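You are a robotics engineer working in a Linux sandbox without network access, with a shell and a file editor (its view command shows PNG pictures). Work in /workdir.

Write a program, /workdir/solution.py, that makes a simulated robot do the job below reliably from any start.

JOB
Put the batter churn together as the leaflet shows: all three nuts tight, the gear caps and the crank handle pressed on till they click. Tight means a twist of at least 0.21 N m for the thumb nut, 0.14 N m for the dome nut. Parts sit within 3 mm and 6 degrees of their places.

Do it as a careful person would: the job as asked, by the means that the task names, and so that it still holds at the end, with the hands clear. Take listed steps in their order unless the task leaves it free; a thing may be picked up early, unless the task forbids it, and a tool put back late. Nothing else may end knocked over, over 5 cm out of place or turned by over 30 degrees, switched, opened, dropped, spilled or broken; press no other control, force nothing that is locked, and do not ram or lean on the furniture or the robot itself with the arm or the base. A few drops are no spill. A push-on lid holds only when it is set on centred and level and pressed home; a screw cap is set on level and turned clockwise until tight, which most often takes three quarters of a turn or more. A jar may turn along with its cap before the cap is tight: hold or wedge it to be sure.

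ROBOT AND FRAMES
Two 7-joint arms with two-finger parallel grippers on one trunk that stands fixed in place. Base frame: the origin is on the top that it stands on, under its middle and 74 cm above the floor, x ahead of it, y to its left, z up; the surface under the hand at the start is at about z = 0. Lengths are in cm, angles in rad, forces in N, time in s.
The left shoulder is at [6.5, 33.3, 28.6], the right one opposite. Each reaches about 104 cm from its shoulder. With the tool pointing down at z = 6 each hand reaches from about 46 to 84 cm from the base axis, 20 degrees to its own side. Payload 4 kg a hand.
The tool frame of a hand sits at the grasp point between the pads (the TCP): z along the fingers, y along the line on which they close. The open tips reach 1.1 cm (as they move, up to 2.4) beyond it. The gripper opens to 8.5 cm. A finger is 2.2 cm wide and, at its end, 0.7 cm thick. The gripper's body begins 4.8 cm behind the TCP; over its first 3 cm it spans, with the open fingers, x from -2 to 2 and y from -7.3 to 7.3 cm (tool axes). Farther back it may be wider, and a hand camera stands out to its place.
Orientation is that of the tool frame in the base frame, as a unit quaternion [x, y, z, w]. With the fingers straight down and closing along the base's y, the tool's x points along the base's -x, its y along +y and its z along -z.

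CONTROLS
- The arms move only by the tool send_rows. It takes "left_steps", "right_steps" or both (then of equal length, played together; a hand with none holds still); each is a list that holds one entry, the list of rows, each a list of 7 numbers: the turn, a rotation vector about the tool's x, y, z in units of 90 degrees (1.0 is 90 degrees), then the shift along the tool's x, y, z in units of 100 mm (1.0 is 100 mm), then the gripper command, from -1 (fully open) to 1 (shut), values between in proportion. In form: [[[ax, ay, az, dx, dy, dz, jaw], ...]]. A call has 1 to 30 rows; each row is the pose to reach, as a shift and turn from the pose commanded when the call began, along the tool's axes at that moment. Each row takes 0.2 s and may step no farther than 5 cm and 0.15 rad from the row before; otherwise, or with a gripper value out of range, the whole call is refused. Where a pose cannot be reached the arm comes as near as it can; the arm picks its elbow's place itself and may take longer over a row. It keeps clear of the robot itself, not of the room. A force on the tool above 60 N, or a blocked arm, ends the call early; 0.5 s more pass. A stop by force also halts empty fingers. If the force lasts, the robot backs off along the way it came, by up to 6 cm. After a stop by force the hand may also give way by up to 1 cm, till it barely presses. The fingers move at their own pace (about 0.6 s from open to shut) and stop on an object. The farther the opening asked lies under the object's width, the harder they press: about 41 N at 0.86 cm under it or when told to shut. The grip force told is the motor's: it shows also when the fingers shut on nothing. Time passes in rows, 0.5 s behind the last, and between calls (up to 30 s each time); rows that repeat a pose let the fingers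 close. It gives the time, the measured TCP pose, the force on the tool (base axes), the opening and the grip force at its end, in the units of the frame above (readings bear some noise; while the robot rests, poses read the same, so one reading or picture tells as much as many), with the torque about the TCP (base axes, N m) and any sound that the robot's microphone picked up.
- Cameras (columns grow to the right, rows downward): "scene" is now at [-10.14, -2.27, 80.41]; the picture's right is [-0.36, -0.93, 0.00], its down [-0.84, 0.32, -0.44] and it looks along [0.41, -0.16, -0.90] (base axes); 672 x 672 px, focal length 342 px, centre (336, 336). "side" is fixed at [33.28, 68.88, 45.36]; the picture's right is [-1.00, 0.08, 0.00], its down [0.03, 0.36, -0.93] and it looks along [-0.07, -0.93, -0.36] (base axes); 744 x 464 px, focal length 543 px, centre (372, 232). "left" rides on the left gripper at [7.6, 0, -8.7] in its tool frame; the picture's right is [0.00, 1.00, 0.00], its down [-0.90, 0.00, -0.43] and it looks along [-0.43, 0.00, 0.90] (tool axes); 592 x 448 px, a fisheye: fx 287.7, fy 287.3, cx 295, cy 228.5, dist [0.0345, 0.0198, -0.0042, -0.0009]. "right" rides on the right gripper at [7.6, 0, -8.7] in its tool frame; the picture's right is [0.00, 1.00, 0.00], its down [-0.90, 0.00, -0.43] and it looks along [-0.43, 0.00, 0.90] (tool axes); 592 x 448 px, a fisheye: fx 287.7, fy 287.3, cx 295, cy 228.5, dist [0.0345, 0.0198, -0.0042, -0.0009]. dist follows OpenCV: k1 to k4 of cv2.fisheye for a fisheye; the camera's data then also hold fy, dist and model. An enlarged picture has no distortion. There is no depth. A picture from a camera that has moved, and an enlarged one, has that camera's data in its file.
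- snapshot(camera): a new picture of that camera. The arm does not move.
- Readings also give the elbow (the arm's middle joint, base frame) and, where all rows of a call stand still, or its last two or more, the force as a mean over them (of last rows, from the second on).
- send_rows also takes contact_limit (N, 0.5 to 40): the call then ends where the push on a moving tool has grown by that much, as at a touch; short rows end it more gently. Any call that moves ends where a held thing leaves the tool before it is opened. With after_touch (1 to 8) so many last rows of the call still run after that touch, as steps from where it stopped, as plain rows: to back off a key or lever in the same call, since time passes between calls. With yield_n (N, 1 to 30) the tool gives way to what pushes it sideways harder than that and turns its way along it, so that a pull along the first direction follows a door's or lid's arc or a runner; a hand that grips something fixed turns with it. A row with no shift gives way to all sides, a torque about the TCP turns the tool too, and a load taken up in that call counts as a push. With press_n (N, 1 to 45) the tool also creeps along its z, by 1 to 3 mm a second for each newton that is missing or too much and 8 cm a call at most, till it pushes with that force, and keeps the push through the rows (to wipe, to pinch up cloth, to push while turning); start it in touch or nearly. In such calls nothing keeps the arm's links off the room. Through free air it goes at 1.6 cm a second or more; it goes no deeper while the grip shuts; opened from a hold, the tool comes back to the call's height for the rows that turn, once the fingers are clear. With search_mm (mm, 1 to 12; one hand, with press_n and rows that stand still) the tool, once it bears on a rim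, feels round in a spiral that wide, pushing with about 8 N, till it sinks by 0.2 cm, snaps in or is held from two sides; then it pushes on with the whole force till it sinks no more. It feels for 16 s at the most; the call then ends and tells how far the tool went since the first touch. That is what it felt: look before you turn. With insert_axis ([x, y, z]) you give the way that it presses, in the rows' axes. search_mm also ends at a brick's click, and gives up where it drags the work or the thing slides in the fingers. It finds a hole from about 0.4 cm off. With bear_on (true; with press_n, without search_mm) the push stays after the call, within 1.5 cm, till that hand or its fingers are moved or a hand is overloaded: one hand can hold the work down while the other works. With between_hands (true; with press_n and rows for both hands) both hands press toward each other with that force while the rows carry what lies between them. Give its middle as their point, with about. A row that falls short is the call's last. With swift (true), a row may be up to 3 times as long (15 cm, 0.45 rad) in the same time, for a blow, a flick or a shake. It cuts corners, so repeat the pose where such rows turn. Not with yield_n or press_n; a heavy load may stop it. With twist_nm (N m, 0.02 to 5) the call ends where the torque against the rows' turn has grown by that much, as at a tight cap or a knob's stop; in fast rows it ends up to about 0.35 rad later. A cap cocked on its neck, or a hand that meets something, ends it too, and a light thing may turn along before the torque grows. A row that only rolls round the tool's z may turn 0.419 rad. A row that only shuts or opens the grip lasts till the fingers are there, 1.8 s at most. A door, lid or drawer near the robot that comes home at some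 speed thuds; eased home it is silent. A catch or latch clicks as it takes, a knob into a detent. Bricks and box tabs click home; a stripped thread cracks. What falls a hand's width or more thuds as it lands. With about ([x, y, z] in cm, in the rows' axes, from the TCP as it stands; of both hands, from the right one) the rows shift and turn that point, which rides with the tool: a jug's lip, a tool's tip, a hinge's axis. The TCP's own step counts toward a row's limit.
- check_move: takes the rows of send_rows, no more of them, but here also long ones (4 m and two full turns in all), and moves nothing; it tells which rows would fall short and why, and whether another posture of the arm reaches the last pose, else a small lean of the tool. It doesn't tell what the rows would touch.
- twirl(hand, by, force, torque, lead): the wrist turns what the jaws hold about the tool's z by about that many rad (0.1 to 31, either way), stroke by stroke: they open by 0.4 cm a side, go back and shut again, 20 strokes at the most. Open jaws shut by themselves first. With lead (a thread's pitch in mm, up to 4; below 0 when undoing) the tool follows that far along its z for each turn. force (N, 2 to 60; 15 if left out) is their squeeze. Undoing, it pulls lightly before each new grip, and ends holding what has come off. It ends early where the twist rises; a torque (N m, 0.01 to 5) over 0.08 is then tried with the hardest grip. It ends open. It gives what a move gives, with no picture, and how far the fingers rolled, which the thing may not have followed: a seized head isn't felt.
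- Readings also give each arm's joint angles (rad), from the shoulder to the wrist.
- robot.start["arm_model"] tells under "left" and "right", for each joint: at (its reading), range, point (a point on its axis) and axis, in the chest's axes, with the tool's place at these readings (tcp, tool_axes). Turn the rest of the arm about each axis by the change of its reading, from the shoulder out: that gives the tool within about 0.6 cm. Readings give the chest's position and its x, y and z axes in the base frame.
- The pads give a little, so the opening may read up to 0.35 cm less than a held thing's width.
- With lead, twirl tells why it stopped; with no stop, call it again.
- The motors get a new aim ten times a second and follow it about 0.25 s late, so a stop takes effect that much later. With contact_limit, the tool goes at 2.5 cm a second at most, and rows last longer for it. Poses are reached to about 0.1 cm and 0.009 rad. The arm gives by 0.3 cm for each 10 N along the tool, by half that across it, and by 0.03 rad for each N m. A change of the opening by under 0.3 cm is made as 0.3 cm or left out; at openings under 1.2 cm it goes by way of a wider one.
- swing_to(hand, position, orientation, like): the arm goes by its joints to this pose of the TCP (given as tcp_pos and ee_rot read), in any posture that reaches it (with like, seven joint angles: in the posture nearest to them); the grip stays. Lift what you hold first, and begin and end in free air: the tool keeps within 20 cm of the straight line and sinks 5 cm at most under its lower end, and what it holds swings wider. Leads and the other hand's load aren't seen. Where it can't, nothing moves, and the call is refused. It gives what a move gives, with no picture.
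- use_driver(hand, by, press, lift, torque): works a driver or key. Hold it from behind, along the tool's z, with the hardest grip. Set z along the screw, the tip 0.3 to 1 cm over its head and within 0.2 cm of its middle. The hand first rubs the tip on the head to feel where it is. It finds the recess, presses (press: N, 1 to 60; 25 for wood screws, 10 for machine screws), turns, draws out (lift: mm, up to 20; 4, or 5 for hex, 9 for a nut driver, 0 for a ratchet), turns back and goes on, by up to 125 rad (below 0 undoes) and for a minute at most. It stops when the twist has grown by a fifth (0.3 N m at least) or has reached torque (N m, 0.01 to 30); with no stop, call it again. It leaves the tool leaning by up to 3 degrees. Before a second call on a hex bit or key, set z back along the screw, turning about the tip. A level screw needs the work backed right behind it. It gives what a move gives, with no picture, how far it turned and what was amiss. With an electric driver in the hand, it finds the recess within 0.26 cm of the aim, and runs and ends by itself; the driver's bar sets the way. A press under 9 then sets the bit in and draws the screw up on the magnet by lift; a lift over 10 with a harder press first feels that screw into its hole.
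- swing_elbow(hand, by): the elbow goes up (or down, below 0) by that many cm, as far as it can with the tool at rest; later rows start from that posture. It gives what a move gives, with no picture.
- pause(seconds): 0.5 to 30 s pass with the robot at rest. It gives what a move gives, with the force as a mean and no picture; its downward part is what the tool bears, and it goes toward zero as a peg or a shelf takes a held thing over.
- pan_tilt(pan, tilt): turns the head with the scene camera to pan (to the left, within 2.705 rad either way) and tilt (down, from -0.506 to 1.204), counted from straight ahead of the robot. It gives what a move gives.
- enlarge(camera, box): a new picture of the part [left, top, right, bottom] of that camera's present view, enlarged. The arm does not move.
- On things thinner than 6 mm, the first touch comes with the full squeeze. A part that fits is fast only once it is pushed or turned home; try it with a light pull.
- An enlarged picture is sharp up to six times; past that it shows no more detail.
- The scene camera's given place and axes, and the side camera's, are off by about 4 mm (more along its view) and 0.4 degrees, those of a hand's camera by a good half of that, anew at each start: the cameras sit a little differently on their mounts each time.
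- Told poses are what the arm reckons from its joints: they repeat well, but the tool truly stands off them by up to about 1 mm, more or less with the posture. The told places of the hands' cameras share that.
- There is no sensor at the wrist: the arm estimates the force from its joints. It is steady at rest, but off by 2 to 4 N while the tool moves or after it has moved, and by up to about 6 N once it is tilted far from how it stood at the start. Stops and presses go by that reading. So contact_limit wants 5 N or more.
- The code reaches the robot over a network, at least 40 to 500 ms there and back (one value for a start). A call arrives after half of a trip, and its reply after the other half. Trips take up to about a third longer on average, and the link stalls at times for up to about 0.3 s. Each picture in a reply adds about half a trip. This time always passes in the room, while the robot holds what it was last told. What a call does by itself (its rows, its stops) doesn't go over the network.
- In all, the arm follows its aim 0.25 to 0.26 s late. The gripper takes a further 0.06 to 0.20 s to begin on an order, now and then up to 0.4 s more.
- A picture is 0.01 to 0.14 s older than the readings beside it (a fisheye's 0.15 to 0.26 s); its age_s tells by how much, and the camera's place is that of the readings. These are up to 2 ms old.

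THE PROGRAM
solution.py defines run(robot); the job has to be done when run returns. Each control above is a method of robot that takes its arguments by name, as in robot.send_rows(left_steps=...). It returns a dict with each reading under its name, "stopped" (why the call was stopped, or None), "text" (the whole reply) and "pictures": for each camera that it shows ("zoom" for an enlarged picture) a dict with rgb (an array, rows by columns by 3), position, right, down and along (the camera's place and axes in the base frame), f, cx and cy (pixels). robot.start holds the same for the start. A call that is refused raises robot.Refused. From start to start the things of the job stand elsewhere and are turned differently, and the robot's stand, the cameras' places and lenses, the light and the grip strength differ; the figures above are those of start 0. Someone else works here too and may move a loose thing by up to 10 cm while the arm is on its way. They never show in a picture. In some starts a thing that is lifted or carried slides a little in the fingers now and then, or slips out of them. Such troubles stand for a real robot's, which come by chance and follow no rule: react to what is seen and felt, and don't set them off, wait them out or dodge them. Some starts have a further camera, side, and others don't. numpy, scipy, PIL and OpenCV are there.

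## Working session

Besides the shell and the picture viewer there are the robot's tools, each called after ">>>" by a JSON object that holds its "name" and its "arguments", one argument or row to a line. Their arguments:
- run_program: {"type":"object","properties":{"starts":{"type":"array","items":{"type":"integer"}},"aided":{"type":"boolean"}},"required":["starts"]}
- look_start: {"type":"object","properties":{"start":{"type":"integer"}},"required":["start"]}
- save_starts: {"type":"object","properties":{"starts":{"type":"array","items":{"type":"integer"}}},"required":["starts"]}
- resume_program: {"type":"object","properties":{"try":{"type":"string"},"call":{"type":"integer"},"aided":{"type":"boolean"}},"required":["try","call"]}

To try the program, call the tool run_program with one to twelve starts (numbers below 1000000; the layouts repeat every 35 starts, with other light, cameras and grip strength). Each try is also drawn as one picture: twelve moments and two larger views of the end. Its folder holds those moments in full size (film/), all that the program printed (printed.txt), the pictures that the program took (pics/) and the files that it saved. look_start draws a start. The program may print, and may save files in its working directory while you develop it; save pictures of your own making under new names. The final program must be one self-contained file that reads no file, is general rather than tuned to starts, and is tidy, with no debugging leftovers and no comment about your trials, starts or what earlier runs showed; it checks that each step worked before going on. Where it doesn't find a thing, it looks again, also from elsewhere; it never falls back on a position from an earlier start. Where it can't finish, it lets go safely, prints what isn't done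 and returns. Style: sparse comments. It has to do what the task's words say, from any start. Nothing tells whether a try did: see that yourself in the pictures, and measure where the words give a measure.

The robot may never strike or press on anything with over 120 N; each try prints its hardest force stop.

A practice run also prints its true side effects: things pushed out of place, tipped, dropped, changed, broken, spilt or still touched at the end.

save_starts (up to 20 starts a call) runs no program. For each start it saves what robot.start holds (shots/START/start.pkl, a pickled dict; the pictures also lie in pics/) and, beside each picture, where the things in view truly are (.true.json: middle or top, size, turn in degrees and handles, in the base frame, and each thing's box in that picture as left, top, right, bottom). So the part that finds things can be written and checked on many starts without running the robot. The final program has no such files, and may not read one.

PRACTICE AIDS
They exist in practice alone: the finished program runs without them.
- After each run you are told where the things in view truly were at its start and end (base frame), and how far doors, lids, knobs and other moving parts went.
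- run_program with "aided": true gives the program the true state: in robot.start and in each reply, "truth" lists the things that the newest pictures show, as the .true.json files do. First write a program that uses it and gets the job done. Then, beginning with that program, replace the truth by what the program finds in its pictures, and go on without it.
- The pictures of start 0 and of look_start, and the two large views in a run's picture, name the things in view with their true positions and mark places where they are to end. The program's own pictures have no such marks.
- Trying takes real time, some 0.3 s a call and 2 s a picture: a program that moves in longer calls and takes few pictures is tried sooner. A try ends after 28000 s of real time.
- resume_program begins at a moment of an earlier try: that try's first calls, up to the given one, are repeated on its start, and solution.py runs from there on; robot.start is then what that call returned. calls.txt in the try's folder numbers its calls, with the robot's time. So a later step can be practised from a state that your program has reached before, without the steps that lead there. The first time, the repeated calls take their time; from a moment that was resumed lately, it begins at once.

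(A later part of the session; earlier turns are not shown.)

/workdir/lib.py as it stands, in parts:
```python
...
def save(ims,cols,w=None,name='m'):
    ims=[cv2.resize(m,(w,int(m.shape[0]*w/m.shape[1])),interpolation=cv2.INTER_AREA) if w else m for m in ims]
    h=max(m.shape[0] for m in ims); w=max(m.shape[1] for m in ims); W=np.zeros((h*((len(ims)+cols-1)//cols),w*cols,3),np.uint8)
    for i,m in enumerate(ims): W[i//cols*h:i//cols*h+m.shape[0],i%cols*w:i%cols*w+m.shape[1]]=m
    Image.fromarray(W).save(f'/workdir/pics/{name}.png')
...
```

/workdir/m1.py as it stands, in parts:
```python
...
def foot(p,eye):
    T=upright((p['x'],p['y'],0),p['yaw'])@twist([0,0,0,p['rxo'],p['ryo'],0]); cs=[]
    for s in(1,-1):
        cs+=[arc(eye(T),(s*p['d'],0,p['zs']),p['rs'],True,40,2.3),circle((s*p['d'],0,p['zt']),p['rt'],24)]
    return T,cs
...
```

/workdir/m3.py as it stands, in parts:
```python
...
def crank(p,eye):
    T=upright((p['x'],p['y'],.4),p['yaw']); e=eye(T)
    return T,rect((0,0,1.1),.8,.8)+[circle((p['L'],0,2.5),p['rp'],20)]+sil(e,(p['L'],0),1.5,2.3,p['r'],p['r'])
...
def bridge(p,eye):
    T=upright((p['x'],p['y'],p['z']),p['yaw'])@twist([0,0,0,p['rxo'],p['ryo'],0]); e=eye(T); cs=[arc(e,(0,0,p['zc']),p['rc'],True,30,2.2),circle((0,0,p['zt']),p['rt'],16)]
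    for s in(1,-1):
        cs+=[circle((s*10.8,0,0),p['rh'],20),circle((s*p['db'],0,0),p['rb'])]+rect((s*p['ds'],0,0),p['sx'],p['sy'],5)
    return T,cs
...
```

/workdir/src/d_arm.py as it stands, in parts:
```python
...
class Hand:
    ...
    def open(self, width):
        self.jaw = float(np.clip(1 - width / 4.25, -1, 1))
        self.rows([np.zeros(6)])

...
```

>>> {"name": "run_program", "arguments": {
  "starts": [198,202,203,204,205,206,207,208,209,210]
}}

```text
start 198: the program ran to its end; ended at 2174 s after 818 calls; force stops 0; side effects: none; picture: runs/037_start198/film.png
truly, at the start (base frame, cm): churn foot middle [28.4, -5.5, 6.3], turned -90.0 degrees; steel mixing bowl middle [38.2, 20.3, 3.8], turned -89.0 degrees; churn bridge middle [11.0, 18.2, 4.0], turned -10.0 degrees; wire beater middle [52.5, -33.5, 1.6], turned 46.0 degrees; bowl wiper middle [41.4, -39.0, 5.3], turned -90.0 degrees; small gear middle [18.0, -30.3, 1.3], turned -78.0 degrees; wire beater middle [41.1, -15.0, 1.8], turned -95.0 degrees; bowl wiper middle [41.4, -44.5, 5.3], turned -90.0 degrees; small gear middle [19.2, -35.8, 1.3], turned -78.0 degrees; large gear middle [28.5, -39.9, 2.7], turned -78.0 degrees; crank arm middle [28.1, -49.1, 1.7], turned -78.0 degrees; gear cap middle [23.2, -29.2, 1.1], turned -78.0 degrees; thumb nut middle [20.3, -41.3, 1.0], turned -78.0 degrees; gear cap middle [24.2, -34.1, 1.1], turned -78.0 degrees; thumb nut middle [21.5, -47.0, 1.0], turned -78.0 degrees; crank handle middle [22.7, -52.4, 2.2], turned -78.0 degrees
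truly, at the end (base frame, cm): churn foot middle [28.4, -5.5, 6.3], turned -90.0 degrees; steel mixing bowl middle [28.4, -5.5, 5.2], turned -74.0 degrees; churn bridge middle [28.5, -5.6, 13.9], turned 90.0 degrees; wire beater middle [28.4, -2.2, 8.5], turned -45.0 degrees; bowl wiper middle [28.4, 0.8, 8.9], turned 91.0 degrees; small gear middle [28.6, -9.0, 13.0], turned -178.0 degrees; wire beater middle [28.5, -8.9, 8.5], turned -179.0 degrees; bowl wiper middle [28.5, -11.9, 8.9], turned 90.0 degrees; small gear middle [28.4, -2.2, 13.0], turned -46.0 degrees; large gear middle [28.5, -5.5, 14.4], turned -1.0 degrees; crank arm middle [28.6, -2.9, 16.7], turned 88.0 degrees; gear cap middle [28.5, -8.9, 14.6], turned -47.0 degrees; thumb nut middle [28.4, 5.3, 12.0], turned -56.0 degrees; thumb nut middle [28.4, -16.3, 12.0], turned -86.0 degrees; crank handle middle [28.7, 0.4, 18.1], turned 141.0 degrees; dome nut middle [28.5, -5.6, 17.8], turned -118.0 degrees
Setting right: the bridge is not where it was.
The churn is assembled.

start 202: the program ran to its end; ended at 2368 s after 953 calls; force stops 0; side effects: none; picture: runs/037_start202/film.png
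truly, at the start (base frame, cm): churn foot middle [34.6, 3.8, 6.3], turned -90.0 degrees; steel mixing bowl middle [50.6, 36.3, 3.8], turned 145.0 degrees; churn bridge middle [9.3, 17.6, 4.0], turned -16.0 degrees; wire beater middle [46.8, -15.6, 1.6], turned -71.0 degrees; bowl wiper middle [46.2, -36.6, 5.3], turned -90.0 degrees; small gear middle [27.6, -20.0, 1.3], turned -90.0 degrees; wire beater middle [11.4, -17.6, 1.6], turned -126.0 degrees; bowl wiper middle [46.1, -42.1, 5.3], turned -90.0 degrees; small gear middle [27.6, -25.6, 1.3], turned -90.0 degrees; large gear middle [35.9, -31.5, 2.7], turned -90.0 degrees; crank arm middle [33.6, -40.4, 1.7], turned -90.0 degrees; gear cap middle [32.9, -20.0, 1.1], turned -90.0 degrees; thumb nut middle [27.6, -31.2, 1.0], turned -90.0 degrees; gear cap middle [32.9, -25.0, 1.1], turned -90.0 degrees; thumb nut middle [27.6, -37.0, 1.0], turned -90.0 degrees; crank handle middle [27.6, -42.6, 2.2], turned -90.0 degrees
truly, at the end (base frame, cm): churn foot middle [34.6, 3.8, 6.3], turned -90.0 degrees; steel mixing bowl middle [34.5, 3.8, 5.2], turned 91.0 degrees; churn bridge middle [34.6, 3.9, 13.9], turned -90.0 degrees; wire beater middle [34.6, 7.3, 8.5], turned -39.0 degrees; bowl wiper middle [34.6, -2.5, 8.9], turned 90.0 degrees; small gear middle [34.6, 0.5, 13.0], turned -134.0 degrees; wire beater middle [34.6, 0.5, 8.5], turned 136.0 degrees; bowl wiper middle [34.5, 10.1, 8.9], turned 90.0 degrees; small gear middle [34.5, 7.3, 13.0], turned 141.0 degrees; large gear middle [34.6, 3.9, 14.4], turned 0.0 degrees; crank arm middle [34.7, 1.3, 16.7], turned -90.0 degrees; gear cap middle [34.6, 7.3, 14.6], turned -45.0 degrees; thumb nut middle [34.5, 14.6, 12.0], turned 20.0 degrees;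 gear cap middle [34.6, 0.5, 14.6], turned -82.0 degrees; thumb nut middle [34.6, -7.0, 12.0], turned -99.0 degrees; crank handle middle [34.7, -2.0, 18.1], turned 66.0 degrees
Setting right: the beater has something in the way of the fingers.
Setting right: the beater has something in the way of the fingers.
Setting right: the beater has slipped out of the fingers.
Setting right: the small gear is not where it was.
Setting right: the crank arm is not where it was.
Setting right: the dome nut has slipped out of the fingers.
The churn is assembled.

start 203: the program ran to its end; ended at 2144 s after 793 calls; force stops 0; side effects: none; picture: runs/037_start203/film.png
truly, at the start (base frame, cm): churn foot middle [41.6, 9.3, 6.3], turned -94.0 degrees; steel mixing bowl middle [42.1, 38.4, 3.8], turned 6.0 degrees; churn bridge middle [20.3, 25.6, 4.8], turned 91.0 degrees; wire beater middle [20.2, 4.7, 1.8], turned 82.0 degrees; bowl wiper middle [38.8, -26.6, 5.3], turned -96.0 degrees; small gear middle [17.7, -8.3, 1.3], turned -89.0 degrees; wire beater middle [53.2, -32.4, 1.6], turned 78.0 degrees; bowl wiper middle [38.2, -32.0, 5.3], turned -96.0 degrees; small gear middle [17.7, -13.9, 1.3], turned -89.0 degrees; large gear middle [26.1, -19.7, 2.7], turned -89.0 degrees; crank arm middle [24.0, -28.6, 1.7], turned -89.0 degrees; gear cap middle [22.9, -8.2, 1.1], turned -89.0 degrees; thumb nut middle [17.8, -19.5, 1.0], turned -89.0 degrees; gear cap middle [23.0, -13.2, 1.1], turned -89.0 degrees; thumb nut middle [17.9, -25.3, 1.0], turned -89.0 degrees; crank handle middle [18.0, -30.9, 2.2], turned -89.0 degrees
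truly, at the end (base frame, cm): churn foot middle [41.6, 9.4, 6.3], turned -94.0 degrees; steel mixing bowl middle [41.5, 9.4, 5.2], turned -77.0 degrees; churn bridge middle [41.6, 9.4, 13.9], turned 86.0 degrees; wire beater middle [41.8, 12.8, 8.5], turned -3.0 degrees; bowl wiper middle [41.9, 15.8, 8.9], turned -93.0 degrees; small gear middle [41.4, 6.0, 13.0], turned -50.0 degrees; wire beater middle [41.4, 6.0, 8.5], turned -139.0 degrees; bowl wiper middle [41.2, 3.1, 8.9], turned -93.0 degrees; small gear middle [41.8, 12.8, 13.0], turned 177.0 degrees; large gear middle [41.6, 9.4, 14.4], turned -1.0 degrees; crank arm middle [41.5, 6.8, 16.7], turned -91.0 degrees; gear cap middle [41.4, 6.0, 14.6], turned -7.0 degrees; thumb nut middle [42.3, 20.1, 12.0], turned -105.0 degrees; gear cap middle [41.8, 12.8, 14.6], turned -72.0 degrees; thumb nut middle [40.9, -1.4, 12.0], turned -150.0 degrees; crank handle middle [41.5, 3.5, 18.1], turned -19.0 degrees
The churn is assembled.

start 204: the program ran to its end; ended at 2248 s after 856 calls; force stops 0; side effects: none; picture: runs/037_start204/film.png
truly, at the start (base frame, cm): churn foot middle [30.4, -13.6, 6.3], turned -70.0 degrees; steel mixing bowl middle [41.6, 18.9, 3.8], turned 178.0 degrees; churn bridge middle [11.1, 11.5, 4.5], turned 174.0 degrees; wire beater middle [63.4, -50.5, 1.6], turned -50.0 degrees; bowl wiper middle [46.4, -49.0, 5.3], turned -90.0 degrees; small gear middle [28.2, -34.8, 1.3], turned -95.0 degrees; wire beater middle [56.8, -42.3, 1.8], turned -101.0 degrees; bowl wiper middle [46.4, -54.5, 5.3], turned -90.0 degrees; small gear middle [27.6, -40.4, 1.3], turned -95.0 degrees; large gear middle [35.3, -47.1, 2.7], turned -95.0 degrees; crank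 arm middle [32.2, -55.7, 1.7], turned -95.0 degrees; gear cap middle [33.4, -35.3, 1.1], turned -95.0 degrees; thumb nut middle [27.1, -46.0, 1.0], turned -95.0 degrees; gear cap middle [33.0, -40.3, 1.1], turned -95.0 degrees; thumb nut middle [26.5, -51.7, 1.0], turned -95.0 degrees; crank handle middle [26.0, -57.3, 2.2], turned -95.0 degrees
truly, at the end (base frame, cm): churn foot middle [30.4, -13.6, 6.3], turned -70.0 degrees; steel mixing bowl middle [30.4, -13.7, 5.2], turned -179.0 degrees; churn bridge middle [30.4, -13.5, 13.9], turned 110.0 degrees; wire beater middle [29.3, -10.3, 8.5], turned -92.0 degrees; bowl wiper middle [32.6, -19.5, 8.9], turned 110.0 degrees; small gear middle [31.6, -16.8, 13.0], turned -119.0 degrees; wire beater middle [31.6, -16.8, 8.5], turned 61.0 degrees; bowl wiper middle [28.2, -7.6, 8.9], turned 109.0 degrees; small gear middle [29.3, -10.3, 13.0], turned -2.0 degrees; large gear middle [30.4, -13.5, 14.4], turned -71.0 degrees; crank arm middle [29.7, -11.0, 16.7], turned 107.0 degrees; gear cap middle [29.3, -10.3, 14.6], turned -125.0 degrees; thumb nut middle [34.1, -23.7, 12.0], turned -98.0 degrees; gear cap middle [31.6, -16.8, 14.6], turned -90.0 degrees; thumb nut middle [26.7, -3.5, 12.0], turned -23.0 degrees; crank handle middle [28.7, -7.8, 18.1], turned -3.0 degrees
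Setting right: the beater has slipped out of the fingers.
Setting right: the beater has slipped out of the fingers.
The churn is assembled.

start 205: the program ran to its end; ended at 1897 s after 758 calls; force stops 0; side effects: none; picture: runs/037_start205/film.png
truly, at the start (base frame, cm): churn foot middle [24.8, 9.6, 6.3], turned 105.0 degrees; steel mixing bowl middle [40.5, 35.0, 3.8], turned -96.0 degrees; churn bridge middle [23.5, 38.7, 5.3], turned -94.0 degrees; wire beater middle [44.4, 13.0, 1.8], turned -17.0 degrees; bowl wiper middle [44.8, -22.6, 5.3], turned -94.0 degrees; small gear middle [23.0, -11.6, 1.3], turned -94.0 degrees; wire beater middle [46.4, -42.9, 1.6], turned -138.0 degrees; bowl wiper middle [44.4, -28.1, 5.3], turned -94.0 degrees; small gear middle [22.5, -17.2, 1.3], turned -94.0 degrees; large gear middle [30.4, -23.8, 2.7], turned -94.0 degrees; crank arm middle [27.4, -32.4, 1.7], turned -94.0 degrees; gear cap middle [28.3, -12.1, 1.1], turned -94.0 degrees; thumb nut middle [22.1, -22.8, 1.0], turned -94.0 degrees; gear cap middle [27.9, -17.0, 1.1], turned -94.0 degrees; thumb nut middle [21.7, -28.6, 1.0], turned -94.0 degrees; crank handle middle [21.2, -34.2, 2.2], turned -94.0 degrees
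truly, at the end (base frame, cm): churn foot middle [24.8, 9.6, 6.3], turned 105.0 degrees; steel mixing bowl middle [24.8, 9.6, 5.2], turned -155.0 degrees; churn bridge middle [24.8, 9.6, 13.9], turned -75.0 degrees; wire beater middle [24.0, 12.9, 8.5], turned 41.0 degrees; bowl wiper middle [23.3, 15.7, 8.9], turned -76.0 degrees; small gear middle [23.9, 12.9, 13.0], turned -49.0 degrees; wire beater middle [25.7, 6.3, 8.5], turned -165.0 degrees; bowl wiper middle [26.4, 3.4, 8.9], turned -76.0 degrees; small gear middle [25.7, 6.3, 13.0], turned -166.0 degrees; large gear middle [24.9, 9.6, 14.4], turned 14.0 degrees; crank arm middle [25.5, 7.0, 16.7], turned -76.0 degrees; gear cap middle [25.7, 6.3, 14.6], turned -79.0 degrees; thumb nut middle [22.1, 20.0, 12.0], turned -103.0 degrees; gear cap middle [24.0, 12.9, 14.6], turned -77.0 degrees; thumb nut middle [27.6, -0.8, 12.0], turned -132.0 degrees; crank handle middle [26.3, 3.8, 18.1], turned -81.0 degrees
The churn is assembled.

start 206: the program ran to its end; ended at 2213 s after 810 calls; force stops 0; side effects: none; picture: runs/037_start206/film.png
truly, at the start (base frame, cm): churn foot middle [25.6, 13.4, 6.3], turned -88.0 degrees; steel mixing bowl middle [44.5, 51.4, 3.8], turned -161.0 degrees; churn bridge middle [21.1, 46.5, 5.0], turned -122.0 degrees; wire beater middle [54.8, -26.3, 1.6], turned -119.0 degrees; bowl wiper middle [40.2, -22.5, 5.3], turned -82.0 degrees; small gear middle [20.4, -8.5, 1.3], turned -97.0 degrees; wire beater middle [41.2, 6.0, 1.8], turned 129.0 degrees; bowl wiper middle [41.0, -27.9, 5.3], turned -82.0 degrees; small gear middle [19.7, -14.1, 1.3], turned -97.0 degrees; large gear middle [27.2, -21.0, 2.7], turned -97.0 degrees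; crank arm middle [23.8, -29.5, 1.7], turned -97.0 degrees; gear cap middle [25.6, -9.2, 1.1], turned -97.0 degrees; thumb nut middle [19.0, -19.6, 1.0], turned -97.0 degrees; gear cap middle [25.0, -14.1, 1.1], turned -97.0 degrees; thumb nut middle [18.3, -25.4, 1.0], turned -97.0 degrees; crank handle middle [17.6, -31.0, 2.2], turned -97.0 degrees
truly, at the end (base frame, cm): churn foot middle [25.6, 13.4, 6.3], turned -88.0 degrees; steel mixing bowl middle [25.6, 13.4, 5.2], turned 127.0 degrees; churn bridge middle [25.6, 13.4, 13.9], turned 92.0 degrees; wire beater middle [25.7, 10.0, 8.5], turned 137.0 degrees; bowl wiper middle [25.9, 7.1, 8.9], turned -88.0 degrees; small gear middle [25.5, 16.9, 13.0], turned -103.0 degrees; wire beater middle [25.5, 16.9, 8.5], turned -12.0 degrees; bowl wiper middle [25.4, 19.7, 8.9], turned 91.0 degrees; small gear middle [25.6, 10.0, 13.0], turned -133.0 degrees; large gear middle [25.6, 13.5, 14.4], turned -88.0 degrees; crank arm middle [25.7, 10.8, 16.7], turned -88.0 degrees; thumb nut middle [26.0, 2.6, 12.0], turned -125.0 degrees; gear cap middle [25.5, 16.9, 14.6], turned -95.0 degrees; thumb nut middle [25.2, 24.2, 12.0], turned 173.0 degrees; crank handle middle [25.8, 7.5, 18.1], turned -52.0 degrees; dome nut middle [25.6, 13.4, 17.8], turned -16.0 degrees
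Setting right: the thumb nut is not where it was.
The churn is assembled.

start 207: the program ran to its end; ended at 1947 s after 782 calls; force stops 0; side effects: none; picture: runs/037_start207/film.png
truly, at the start (base frame, cm): churn foot middle [28.1, 16.2, 6.3], turned 84.0 degrees; steel mixing bowl middle [36.0, 44.4, 3.8], turned -74.0 degrees; churn bridge middle [17.0, 53.9, 5.3], turned 73.0 degrees; wire beater middle [40.5, 4.9, 1.8], turned -6.0 degrees; bowl wiper middle [41.7, -21.9, 5.3], turned -93.0 degrees; small gear middle [21.3, -6.3, 1.3], turned -86.0 degrees; wire beater middle [11.0, -2.1, 1.6], turned 70.0 degrees; bowl wiper middle [41.3, -27.4, 5.3], turned -93.0 degrees; small gear middle [21.6, -11.9, 1.3], turned -86.0 degrees; large gear middle [30.3, -17.2, 2.7], turned -86.0 degrees; crank arm middle [28.6, -26.3, 1.7], turned -86.0 degrees; gear cap middle [26.6, -5.9, 1.1], turned -86.0 degrees; thumb nut middle [22.0, -17.5, 1.0], turned -86.0 degrees; gear cap middle [26.9, -10.9, 1.1], turned -86.0 degrees; thumb nut middle [22.4, -23.2, 1.0], turned -86.0 degrees; crank handle middle [22.7, -28.8, 2.2], turned -86.0 degrees
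truly, at the end (base frame, cm): churn foot middle [28.1, 16.2, 6.3], turned 84.0 degrees; steel mixing bowl middle [28.1, 16.2, 5.2], turned -166.0 degrees; churn bridge middle [28.1, 16.2, 13.9], turned 84.0 degrees; wire beater middle [27.8, 12.8, 8.5], turned -97.0 degrees; bowl wiper middle [28.9, 22.5, 8.9], turned -96.0 degrees; small gear middle [27.8, 12.8, 13.0], turned -6.0 degrees; wire beater middle [28.4, 19.6, 8.5], turned -7.0 degrees; bowl wiper middle [27.4, 9.9, 8.9], turned -96.0 degrees; small gear middle [28.4, 19.6, 13.0], turned -98.0 degrees; large gear middle [28.2, 16.2, 14.4], turned -7.0 degrees; crank arm middle [27.9, 13.5, 16.7], turned -97.0 degrees; gear cap middle [28.4, 19.6, 14.6], turned -59.0 degrees; thumb nut middle [29.3, 26.9, 12.0], turned -106.0 degrees; gear cap middle [27.8, 12.8, 14.6], turned -43.0 degrees; thumb nut middle [26.9, 5.5, 12.0], turned -50.0 degrees; crank handle middle [27.5, 10.2, 18.1], turned -82.0 degrees
Setting right: the thumb nut has slipped out of the fingers.
The churn is assembled.

start 208: the program ran to its end; ended at 1928 s after 783 calls; force stops 0; side effects: none; picture: runs/037_start208/film.png
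truly, at the start (base frame, cm): churn foot middle [29.8, -22.9, 6.3], turned -2.0 degrees; steel mixing bowl middle [42.1, 14.4, 3.8], turned -96.0 degrees; churn bridge middle [35.9, -4.9, 3.7], turned 166.0 degrees; wire beater middle [54.8, -51.9, 1.6], turned -38.0 degrees; bowl wiper middle [39.9, -55.8, 5.3], turned -95.0 degrees; small gear middle [16.8, -41.2, 1.3], turned -93.0 degrees; wire beater middle [26.2, -72.9, 1.6], turned 151.0 degrees; bowl wiper middle [39.3, -61.3, 5.3], turned -95.0 degrees; small gear middle [16.5, -46.8, 1.3], turned -93.0 degrees; large gear middle [24.6, -53.1, 2.7], turned -93.0 degrees; crank arm middle [21.9, -61.9, 1.7], turned -93.0 degrees; gear cap middle [22.1, -41.5, 1.1], turned -93.0 degrees; thumb nut middle [16.3, -52.4, 1.0], turned -93.0 degrees; gear cap middle [21.9, -46.5, 1.1], turned -93.0 degrees; thumb nut middle [16.0, -58.2, 1.0], turned -93.0 degrees; crank handle middle [15.8, -63.8, 2.2], turned -93.0 degrees
truly, at the end (base frame, cm): churn foot middle [29.8, -22.9, 6.3], turned -2.0 degrees; steel mixing bowl middle [29.7, -22.9, 5.2], turned -148.0 degrees; churn bridge middle [29.8, -22.9, 13.9], turned 178.0 degrees; wire beater middle [26.4, -22.9, 8.5], turned -46.0 degrees; bowl wiper middle [36.1, -23.2, 8.9], turned -2.0 degrees; small gear middle [26.4, -22.8, 13.0], turned 43.0 degrees; wire beater middle [33.2, -23.0, 8.5], turned -46.0 degrees; bowl wiper middle [23.4, -22.7, 8.9], turned -179.0 degrees; small gear middle [33.1, -23.0, 13.0], turned -45.0 degrees; large gear middle [29.8, -22.9, 14.4], turned -2.0 degrees; crank arm middle [32.5, -23.0, 16.7], turned -2.0 degrees; gear cap middle [26.4, -22.9, 14.6], turned -78.0 degrees; thumb nut middle [19.0, -22.6, 12.0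], turned -28.0 degrees; gear cap middle [33.2, -23.0, 14.6], turned -62.0 degrees; thumb nut middle [40.6, -23.2, 12.0], turned -42.0 degrees; crank handle middle [35.8, -23.1, 18.1], turned 8.0 degrees
The churn is assembled.

start 209: the program ran to its end; ended at 2412 s after 903 calls; force stops 0; side effects: none; picture: runs/037_start209/film.png
truly, at the start (base frame, cm): churn foot middle [19.0, -0.2, 6.3], turned -83.0 degrees; steel mixing bowl middle [32.7, 25.0, 3.8], turned -90.0 degrees; churn bridge middle [18.0, 32.0, 5.3], turned 91.0 degrees; wire beater middle [35.3, -14.6, 1.8], turned 107.0 degrees; bowl wiper middle [35.9, -34.9, 5.3], turned -90.0 degrees; small gear middle [17.6, -20.0, 1.3], turned -90.0 degrees; wire beater middle [39.8, -54.0, 1.6], turned 140.0 degrees; bowl wiper middle [35.9, -40.4, 5.3], turned -90.0 degrees; small gear middle [17.6, -25.6, 1.3], turned -90.0 degrees; large gear middle [25.9, -31.5, 2.7], turned -90.0 degrees; crank arm middle [23.6, -40.4, 1.7], turned -90.0 degrees; gear cap middle [22.9, -20.0, 1.1], turned -90.0 degrees; thumb nut middle [17.6, -31.2, 1.0], turned -90.0 degrees; gear cap middle [22.9, -25.0, 1.1], turned -90.0 degrees; thumb nut middle [17.6, -37.0, 1.0], turned -90.0 degrees; crank handle middle [17.6, -42.6, 2.2], turned -90.0 degrees
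truly, at the end (base frame, cm): churn foot middle [19.0, -0.2, 6.3], turned -83.0 degrees; steel mixing bowl middle [18.9, -0.1, 5.2], turned -130.0 degrees; churn bridge middle [19.0, -0.2, 13.9], turned 97.0 degrees; wire beater middle [19.4, -3.6, 8.5], turned -38.0 degrees; bowl wiper middle [19.8, -6.4, 8.9], turned 94.0 degrees; small gear middle [18.6, 3.2, 13.0], turned -128.0 degrees; wire beater middle [18.6, 3.2, 8.5], turned -38.0 degrees; bowl wiper middle [18.2, 6.1, 8.9], turned 96.0 degrees; small gear middle [19.3, -3.6, 13.0], turned -129.0 degrees; large gear middle [19.0, -0.1, 14.4], turned -83.0 degrees; crank arm middle [19.2, -2.7, 16.6], turned -83.0 degrees; gear cap middle [19.4, -3.6, 14.6], turned -138.0 degrees; thumb nut middle [17.6, 10.5, 12.0], turned -96.0 degrees; gear cap middle [18.6, 3.2, 14.6], turned -109.0 degrees; thumb nut middle [20.3, -10.9, 12.0], turned -49.0 degrees; crank handle middle [19.6, -6.0, 18.1], turned -69.0 degrees
Setting right: the thumb nut is not where it was.
Setting right: the beater has slipped out of the fingers.
Setting right: the large gear has slipped out of the fingers.
Setting right: the large gear has slipped out of the fingers.
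The churn is assembled.

start 210: the program ran to its end; ended at 2006 s after 815 calls; force stops 0; side effects: none; picture: runs/037_start210/film.png
truly, at the start (base frame, cm): churn foot middle [26.6, -16.4, 6.3], turned 82.0 degrees; steel mixing bowl middle [46.1, 12.8, 3.8], turned -68.0 degrees; churn bridge middle [18.4, 11.5, 4.1], turned -150.0 degrees; wire beater middle [44.0, -14.0, 1.8], turned 98.0 degrees; bowl wiper middle [44.5, -54.1, 5.3], turned -88.0 degrees; small gear middle [26.1, -43.6, 1.3], turned -105.0 degrees; wire beater middle [43.2, -28.0, 1.8], turned 133.0 degrees; bowl wiper middle [44.7, -59.6, 5.3], turned -88.0 degrees; small gear middle [24.7, -49.0, 1.3], turned -105.0 degrees; large gear middle [31.2, -56.8, 2.7], turned -105.0 degrees; crank arm middle [26.7, -64.9, 1.7], turned -105.0 degrees; gear cap middle [31.3, -45.0, 1.1], turned -105.0 degrees; thumb nut middle [23.3, -54.4, 1.0], turned -105.0 degrees; gear cap middle [30.0, -49.8, 1.1], turned -105.0 degrees; thumb nut middle [21.8, -60.0, 1.0], turned -105.0 degrees; crank handle middle [20.4, -65.5, 2.2], turned -105.0 degrees
truly, at the end (base frame, cm): churn foot middle [26.6, -16.4, 6.3], turned 82.0 degrees; steel mixing bowl middle [26.5, -16.4, 5.2], turned -105.0 degrees; churn bridge middle [26.6, -16.4, 13.9], turned -98.0 degrees; wire beater middle [26.2, -19.8, 8.5], turned 83.0 degrees; bowl wiper middle [25.7, -22.7, 8.9], turned 84.0 degrees; small gear middle [26.1, -19.8, 13.0], turned -7.0 degrees; wire beater middle [27.1, -13.1, 8.5], turned -8.0 degrees; bowl wiper middle [27.6, -10.2, 8.9], turned 81.0 degrees; small gear middle [27.1, -13.0, 13.0], turned -8.0 degrees; large gear middle [26.6, -16.4, 14.4], turned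 -9.0 degrees; crank arm middle [27.1, -13.8, 16.7], turned 79.0 degrees; gear cap middle [26.2, -19.8, 14.6], turned 10.0 degrees; thumb nut middle [25.1, -27.1, 12.0], turned -78.0 degrees; thumb nut middle [28.1, -5.7, 12.0], turned -35.0 degrees; crank handle middle [27.7, -10.5, 18.1], turned 23.0 degrees; dome nut middle [26.6, -16.4, 17.8], turned -7.0 degrees
Setting right: the crank arm is not where it was.
The churn is assembled.
```

```bash
cd /workdir; grep -n "POST_X\b.*=\|BEATER_X.*=\|CRANK_REACH.*=" src/b_shapes.py | head; cat > k5.py <<'E'
import numpy as np
# foot(x,y,yaw), bowl, bridge(x,y,yaw), beaters, wipers(x,y,yaw), gears, large, crank(x,y,yaw), caps, nuts, handle
D={198:((28.4,-5.5,-90),(28.4,-5.5),(28.5,-5.6,90),[(28.4,-2.2),(28.5,-8.9)],[(28.4,.8,91),(28.5,-11.9,90)],[(28.6,-9),(28.4,-2.2)],(28.5,-5.5),(28.6,-2.9,88),[(28.5,-8.9)],[(28.4,5.3),(28.4,-16.3)],(28.7,.4)),
202:((34.6,3.8,-90),(34.5,3.8),(34.6,3.9,-90),[(34.6,7.3),(34.6,.5)],[(34.6,-2.5,90),(34.5,10.1,90)],[(34.6,.5),(34.5,7.3)],(34.6,3.9),(34.7,1.3,-90),[(34.6,7.3),(34.6,.5)],[(34.5,14.6),(34.6,-7)],(34.7,-2)),
203:((41.6,9.4,-94),(41.5,9.4),(41.6,9.4,86),[(41.8,12.8),(41.4,6)],[(41.9,15.8,-93),(41.2,3.1,-93)],[(41.4,6),(41.8,12.8)],(41.6,9.4),(41.5,6.8,-91),[(41.4,6),(41.8,12.8)],[(42.3,20.1),(40.9,-1.4)],(41.5,3.5)),
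204:((30.4,-13.6,-70),(30.4,-13.7),(30.4,-13.5,110),[(29.3,-10.3),(31.6,-16.8)],[(32.6,-19.5,110),(28.2,-7.6,109)],[(31.6,-16.8),(29.3,-10.3)],(30.4,-13.5),(29.7,-11,107),[(29.3,-10.3),(31.6,-16.8)],[(34.1,-23.7),(26.7,-3.5)],(28.7,-7.8)),
205:((24.8,9.6,105),(24.8,9.6),(24.8,9.6,-75),[(24,12.9),(25.7,6.3)],[(23.3,15.7,-76),(26.4,3.4,-76)],[(23.9,12.9),(25.7,6.3)],(24.9,9.6),(25.5,7,-76),[(25.7,6.3),(24,12.9)],[(22.1,20),(27.6,-.8)],(26.3,3.8)),
206:((25.6,13.4,-88),(25.6,13.4),(25.6,13.4,92),[(25.7,10),(25.5,16.9)],[(25.9,7.1,-88),(25.4,19.7,91)],[(25.5,16.9),(25.6,10)],(25.6,13.5),(25.7,10.8,-88),[(25.5,16.9)],[(26,2.6),(25.2,24.2)],(25.8,7.5)),
207:((28.1,16.2,84),(28.1,16.2),(28.1,16.2,84),[(27.8,12.8),(28.4,19.6)],[(28.9,22.5,-96),(27.4,9.9,-96)],[(27.8,12.8),(28.4,19.6)],(28.2,16.2),(27.9,13.5,-97),[(28.4,19.6),(27.8,12.8)],[(29.3,26.9),(26.9,5.5)],(27.5,10.2)),
208:((29.8,-22.9,-2),(29.7,-22.9),(29.8,-22.9,178),[(26.4,-22.9),(33.2,-23)],[(36.1,-23.2,-2),(23.4,-22.7,-179)],[(26.4,-22.8),(33.1,-23)],(29.8,-22.9),(32.5,-23,-2),[(26.4,-22.9),(33.2,-23)],[(19,-22.6),(40.6,-23.2)],(35.8,-23.1)),
209:((19,-.2,-83),(18.9,-.1),(19,-.2,97),[(19.4,-3.6),(18.6,3.2)],[(19.8,-6.4,94),(18.2,6.1,96)],[(18.6,3.2),(19.3,-3.6)],(19,-.1),(19.2,-2.7,-83),[(19.4,-3.6),(18.6,3.2)],[(17.6,10.5),(20.3,-10.9)],(19.6,-6)),
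210:((26.6,-16.4,82),(26.5,-16.4),(26.6,-16.4,-98),[(26.2,-19.8),(27.1,-13.1)],[(25.7,-22.7,84),(27.6,-10.2,81)],[(26.1,-19.8),(27.1,-13)],(26.6,-16.4),(27.1,-13.8,79),[(26.2,-19.8)],[(25.1,-27.1),(28.1,-5.7)],(27.7,-10.5))}
for s,(f,bowl,br,be,wi,ge,lg,cr,ca,nu,ha) in D.items():
    a=np.radians(f[2]); R=np.array([[np.cos(a),np.sin(a)],[-np.sin(a),np.cos(a)]])
    e=lambda p,x,o=f:np.hypot(abs((R@np.subtract(p[:2],o[:2]))[0])-x,(R@np.subtract(p[:2],o[:2]))[1])*10
    w=lambda y:abs((y-f[2]+90)%180-90)
    m=lambda L,x:max(e(p,x,br) for p in L)
    print(s,'mm: bowl %.1f bridge %.1f beaters %.1f wipers %.1f gears %.1f large %.1f crank %.1f caps %.1f nuts %.1f handle %.1f'%(e(bowl,0),e(br,0),m(be,3.4),m(wi,6.33),m(ge,3.4),m([lg],0),m([cr],2.65),m(ca,3.4),m(nu,10.78),m([ha],5.95)),'deg: wipers',max(w(p[2]) for p in wi),'crank',w(cr[2]),'bridge',w(br[2]))
E
python k5.py; cat > k6.py <<'E'
import glob,numpy as np,cv2
from PIL import Image
ims=[]
for s in (198,202,203,204,205,206,207,208,209,210):
    fs=sorted(glob.glob(f'runs/037_start{s}/pics/*.png'),key=lambda f:int(f.split('/')[-1].split('_')[0]))
    f=[f for f in fs if 'zoom' not in f][-1]; m=np.clip(np.array(Image.open(f).convert('RGB'))*1.3,0,255).astype(np.uint8)[20:320,146:446]
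    m=cv2.resize(m,(400,400),interpolation=cv2.INTER_CUBIC); cv2.putText(m,str(s),(3,20),0,0.7,(0,255,0),2); ims.append(m)
Image.fromarray(np.vstack([np.hstack(ims[:5]),np.hstack(ims[5:])])).save('pics/m.png')
E
python k6.py
```

```text
175:POST_X, FOOT_TOP, BOWL_Z, BRIDGE_TOP, STUD_TOP = 10.8, 1.2, 1.4, 11.4, 12.5
176:BEATER_X, SLOT_X, GEAR_Z, CAP_Z, CRANK_Z, DOME_Z, PIN_TOP = 3.4, 6.3, 0.7, 2.5, 4.1, 5.3, 6.2
177:CRANK_REACH, CRANK_THICK = 5.75, 1.1
220:        fine.circle(0.475, 0, (sign * POST_X, 0), tones=(ANY, LIGHT), hole=True)
221:        fine.circle(1.65, 0, (sign * BEATER_X, 0), tones=(RED, LIGHT), hole=True)
300:    shape.slab(ring(0.33, 12), 0, 2.42, (CRANK_REACH, 0)).circle(0.35, 2.42, (CRANK_REACH, 0), tones=(ANY, PALE))
198 mm: bowl 0.0 bridge 1.4 beaters 1.0 wipers 1.2 gears 1.0 large 1.0 crank 1.1 caps 1.0 nuts 1.6 handle 2.1 deg: wipers 1 crank 2 bridge 0
202 mm: bowl 1.0 bridge 1.0 beaters 0.0 wipers 1.6 gears 1.0 large 0.0 crank 1.1 caps 0.0 nuts 1.3 handle 1.1 deg: wipers 0 crank 0 bridge 0
203 mm: bowl 1.0 bridge 0.0 beaters 0.4 wipers 1.7 gears 0.4 large 0.0 crank 1.0 caps 0.4 nuts 0.7 handle 3.2 deg: wipers 1 crank 3 bridge 0
204 mm: bowl 1.0 bridge 1.0 beaters 1.1 wipers 0.6 gears 1.1 large 0.0 crank 2.1 caps 1.1 nuts 1.3 handle 3.5 deg: wipers 1 crank 3 bridge 0
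205 mm: bowl 0.0 bridge 0.0 beaters 0.8 wipers 1.4 gears 0.3 large 1.0 crank 0.4 caps 0.8 nuts 0.9 handle 0.7 deg: wipers 1 crank 1 bridge 0
206 mm: bowl 0.0 bridge 0.0 beaters 1.0 wipers 0.8 gears 1.2 large 1.0 crank 0.5 caps 1.0 nuts 0.4 handle 0.5 deg: wipers 1 crank 0 bridge 0
207 mm: bowl 0.0 bridge 0.0 beaters 0.6 wipers 1.4 gears 0.6 large 1.0 crank 1.0 caps 0.6 nuts 0.8 handle 0.9 deg: wipers 0 crank 1 bridge 0
208 mm: bowl 1.0 bridge 0.0 beaters 1.2 wipers 0.8 gears 1.0 large 0.0 crank 0.5 caps 1.2 nuts 0.8 handle 0.5 deg: wipers 3 crank 0 bridge 0
209 mm: bowl 1.4 bridge 0.0 beaters 0.3 wipers 0.9 gears 1.2 large 1.0 crank 1.8 caps 0.3 nuts 0.9 handle 1.6 deg: wipers 3 crank 0 bridge 0
210 mm: bowl 1.0 bridge 0.0 beaters 0.8 wipers 1.4 gears 0.4 large 0.0 crank 1.3 caps 0.8 nuts 0.2 handle 2.7 deg: wipers 2 crank 3 bridge 0
```

View /workdir/pics/m.png

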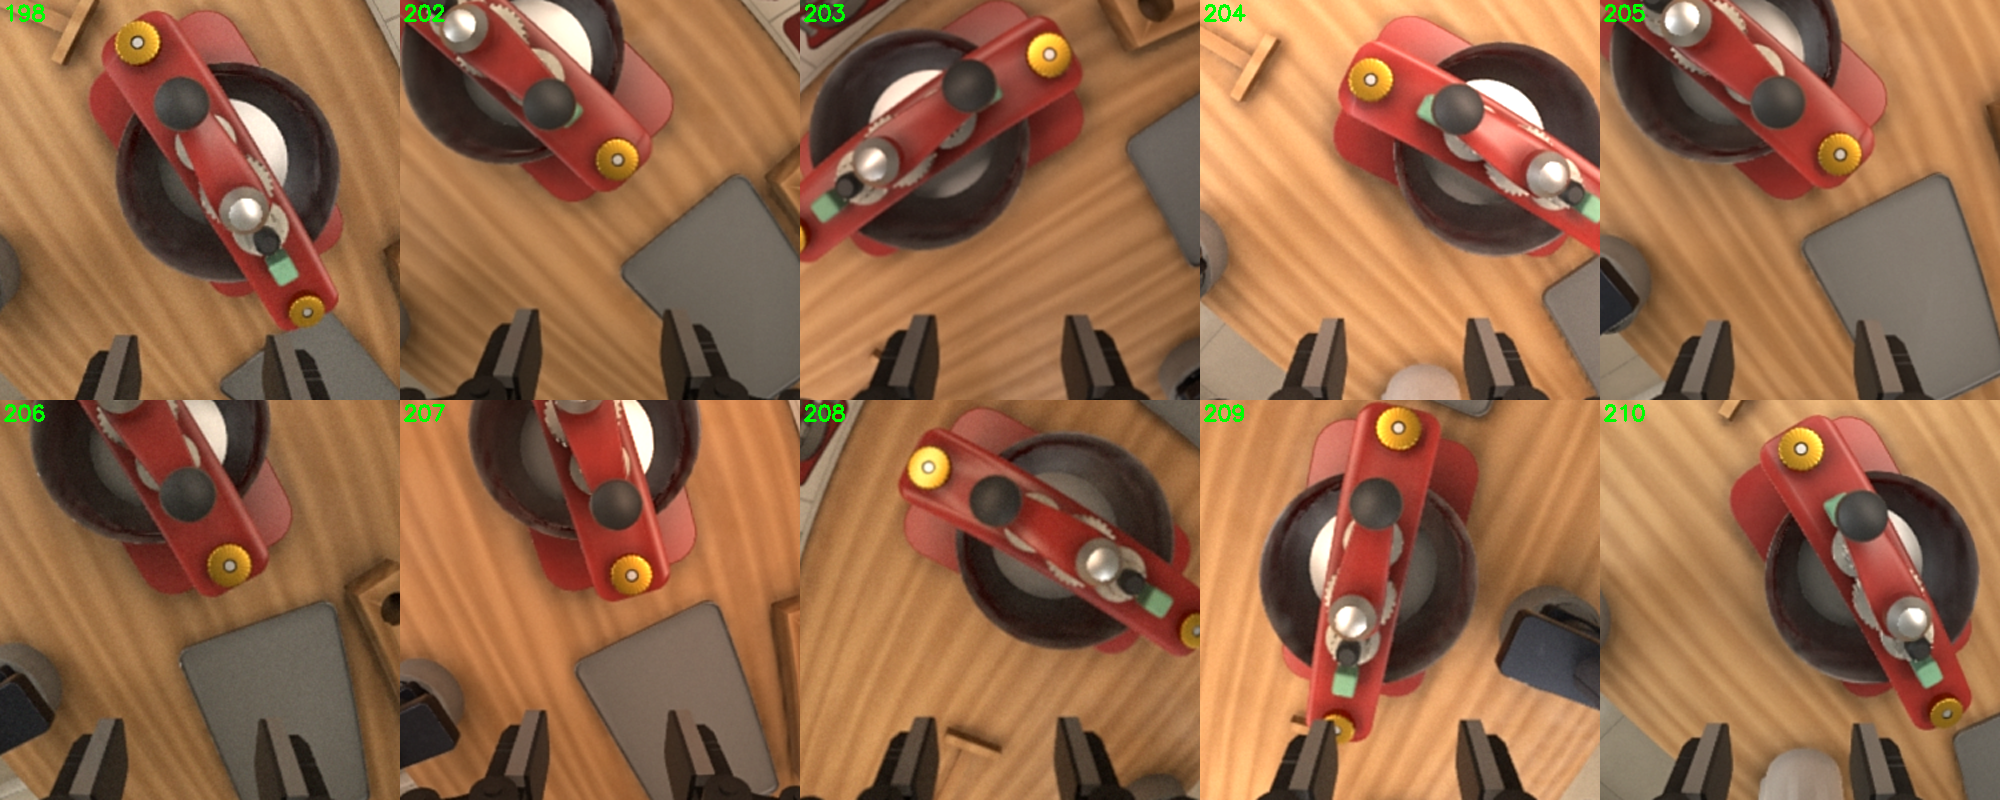

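```bash
cd /workdir; cmp solution.py final_v3.py && echo same; wc -l solution.py; grep -n "askew" src/*.py; ls
```

```text
same
2288 solution.py
src/e_world.py:174:        """Whether a thing is in this place, if only half way or askew."""
src/h_job.py:351:        askew = unseated(kind, views, seated, cover)
src/h_job.py:352:        dbg('confirm', views[0].n, round(fit.score, 2), round(askew.score, 2), fit.count, six_of(inverse(seated) @ fit.pose) * 10, fit.pose[:3, 3])
src/h_job.py:353:        fit = askew if askew.score > fit.score + 0.15 or fit.score < 0.33 else fit
src/i_run.py:59:            askew, wiper.pose = abs(yaw_of(inverse(squared) @ wiper.pose)), squared
src/i_run.py:60:            dbg('askew', round(askew, 3))
src/i_run.py:61:            if askew < 0.06:
src/i_run.py:66:        raise Trouble("a wiper stays askew")
src/i_run.py:74:            askew = wrap(np.arctan2(reach[1], reach[0]), PI)
src/i_run.py:75:            dbg('wind', round(askew, 3), reach)
src/i_run.py:76:            if abs(askew) < 0.06:
src/i_run.py:80:            step = bridge.pose @ turn(UP, np.clip(-askew, -0.6, 0.6) / 5) @ inverse(bridge.pose)
src/i_run.py:87:        raise Trouble("the crank stays askew")
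__pycache__
beaters.pkl
build.sh
d1.py
d2.py
d3.py
d4.py
d5.py
d6.py
e1.py
e10.py
e11.py
e12.py
e13.py
e14.py
e15.py
e16.py
e17.py
e2.py
e3.py
e4.py
e5.py
e6.py
e7.py
e8.py
e9.py
ed.py
ev.sh
ex.sh
final_v1.py
final_v2.py
final_v3.py
fl.sh
g1.py
g10.py
g11.py
g12.py
g13.py
g14.py
g15.py
g2.py
g3.py
g4.py
g5.py
g6.py
g7.py
g8.py
g9.py
h1.py
k1.py
k2.py
k3.py
k4.py
k5.py
k6.py
lg.sh
lib.py
m1.py
m2.py
m3.py
mont.py
o1.py
o1.txt
o2.py
o2.txt
o3.py
off.py
p1.py
p10.py
p2.py
p3.py
p4.py
p5.py
p6.py
p7.py
p8.py
p9.py
pics
pm.py
q1.py
q2.py
q3.py
q4.py
q5.py
q6.py
q7.py
q8.py
q9.py
r1.py
r10.py
r11.py
r2.py
r3.py
r4.py
r5.py
r6.py
r7.py
r8.py
r9.py
runs
s1.py
s2.py
s3.py
s4.py
s5.py
s6.py
s7.py
shots
solution.py
src
src_bak1
src_bak10
src_bak2
src_bak3
src_bak4
src_bak5
src_bak6
src_bak7
src_bak8
src_bak9
start0
strip.py
t1.py
tr.py
v1.py
x_wind.py
```

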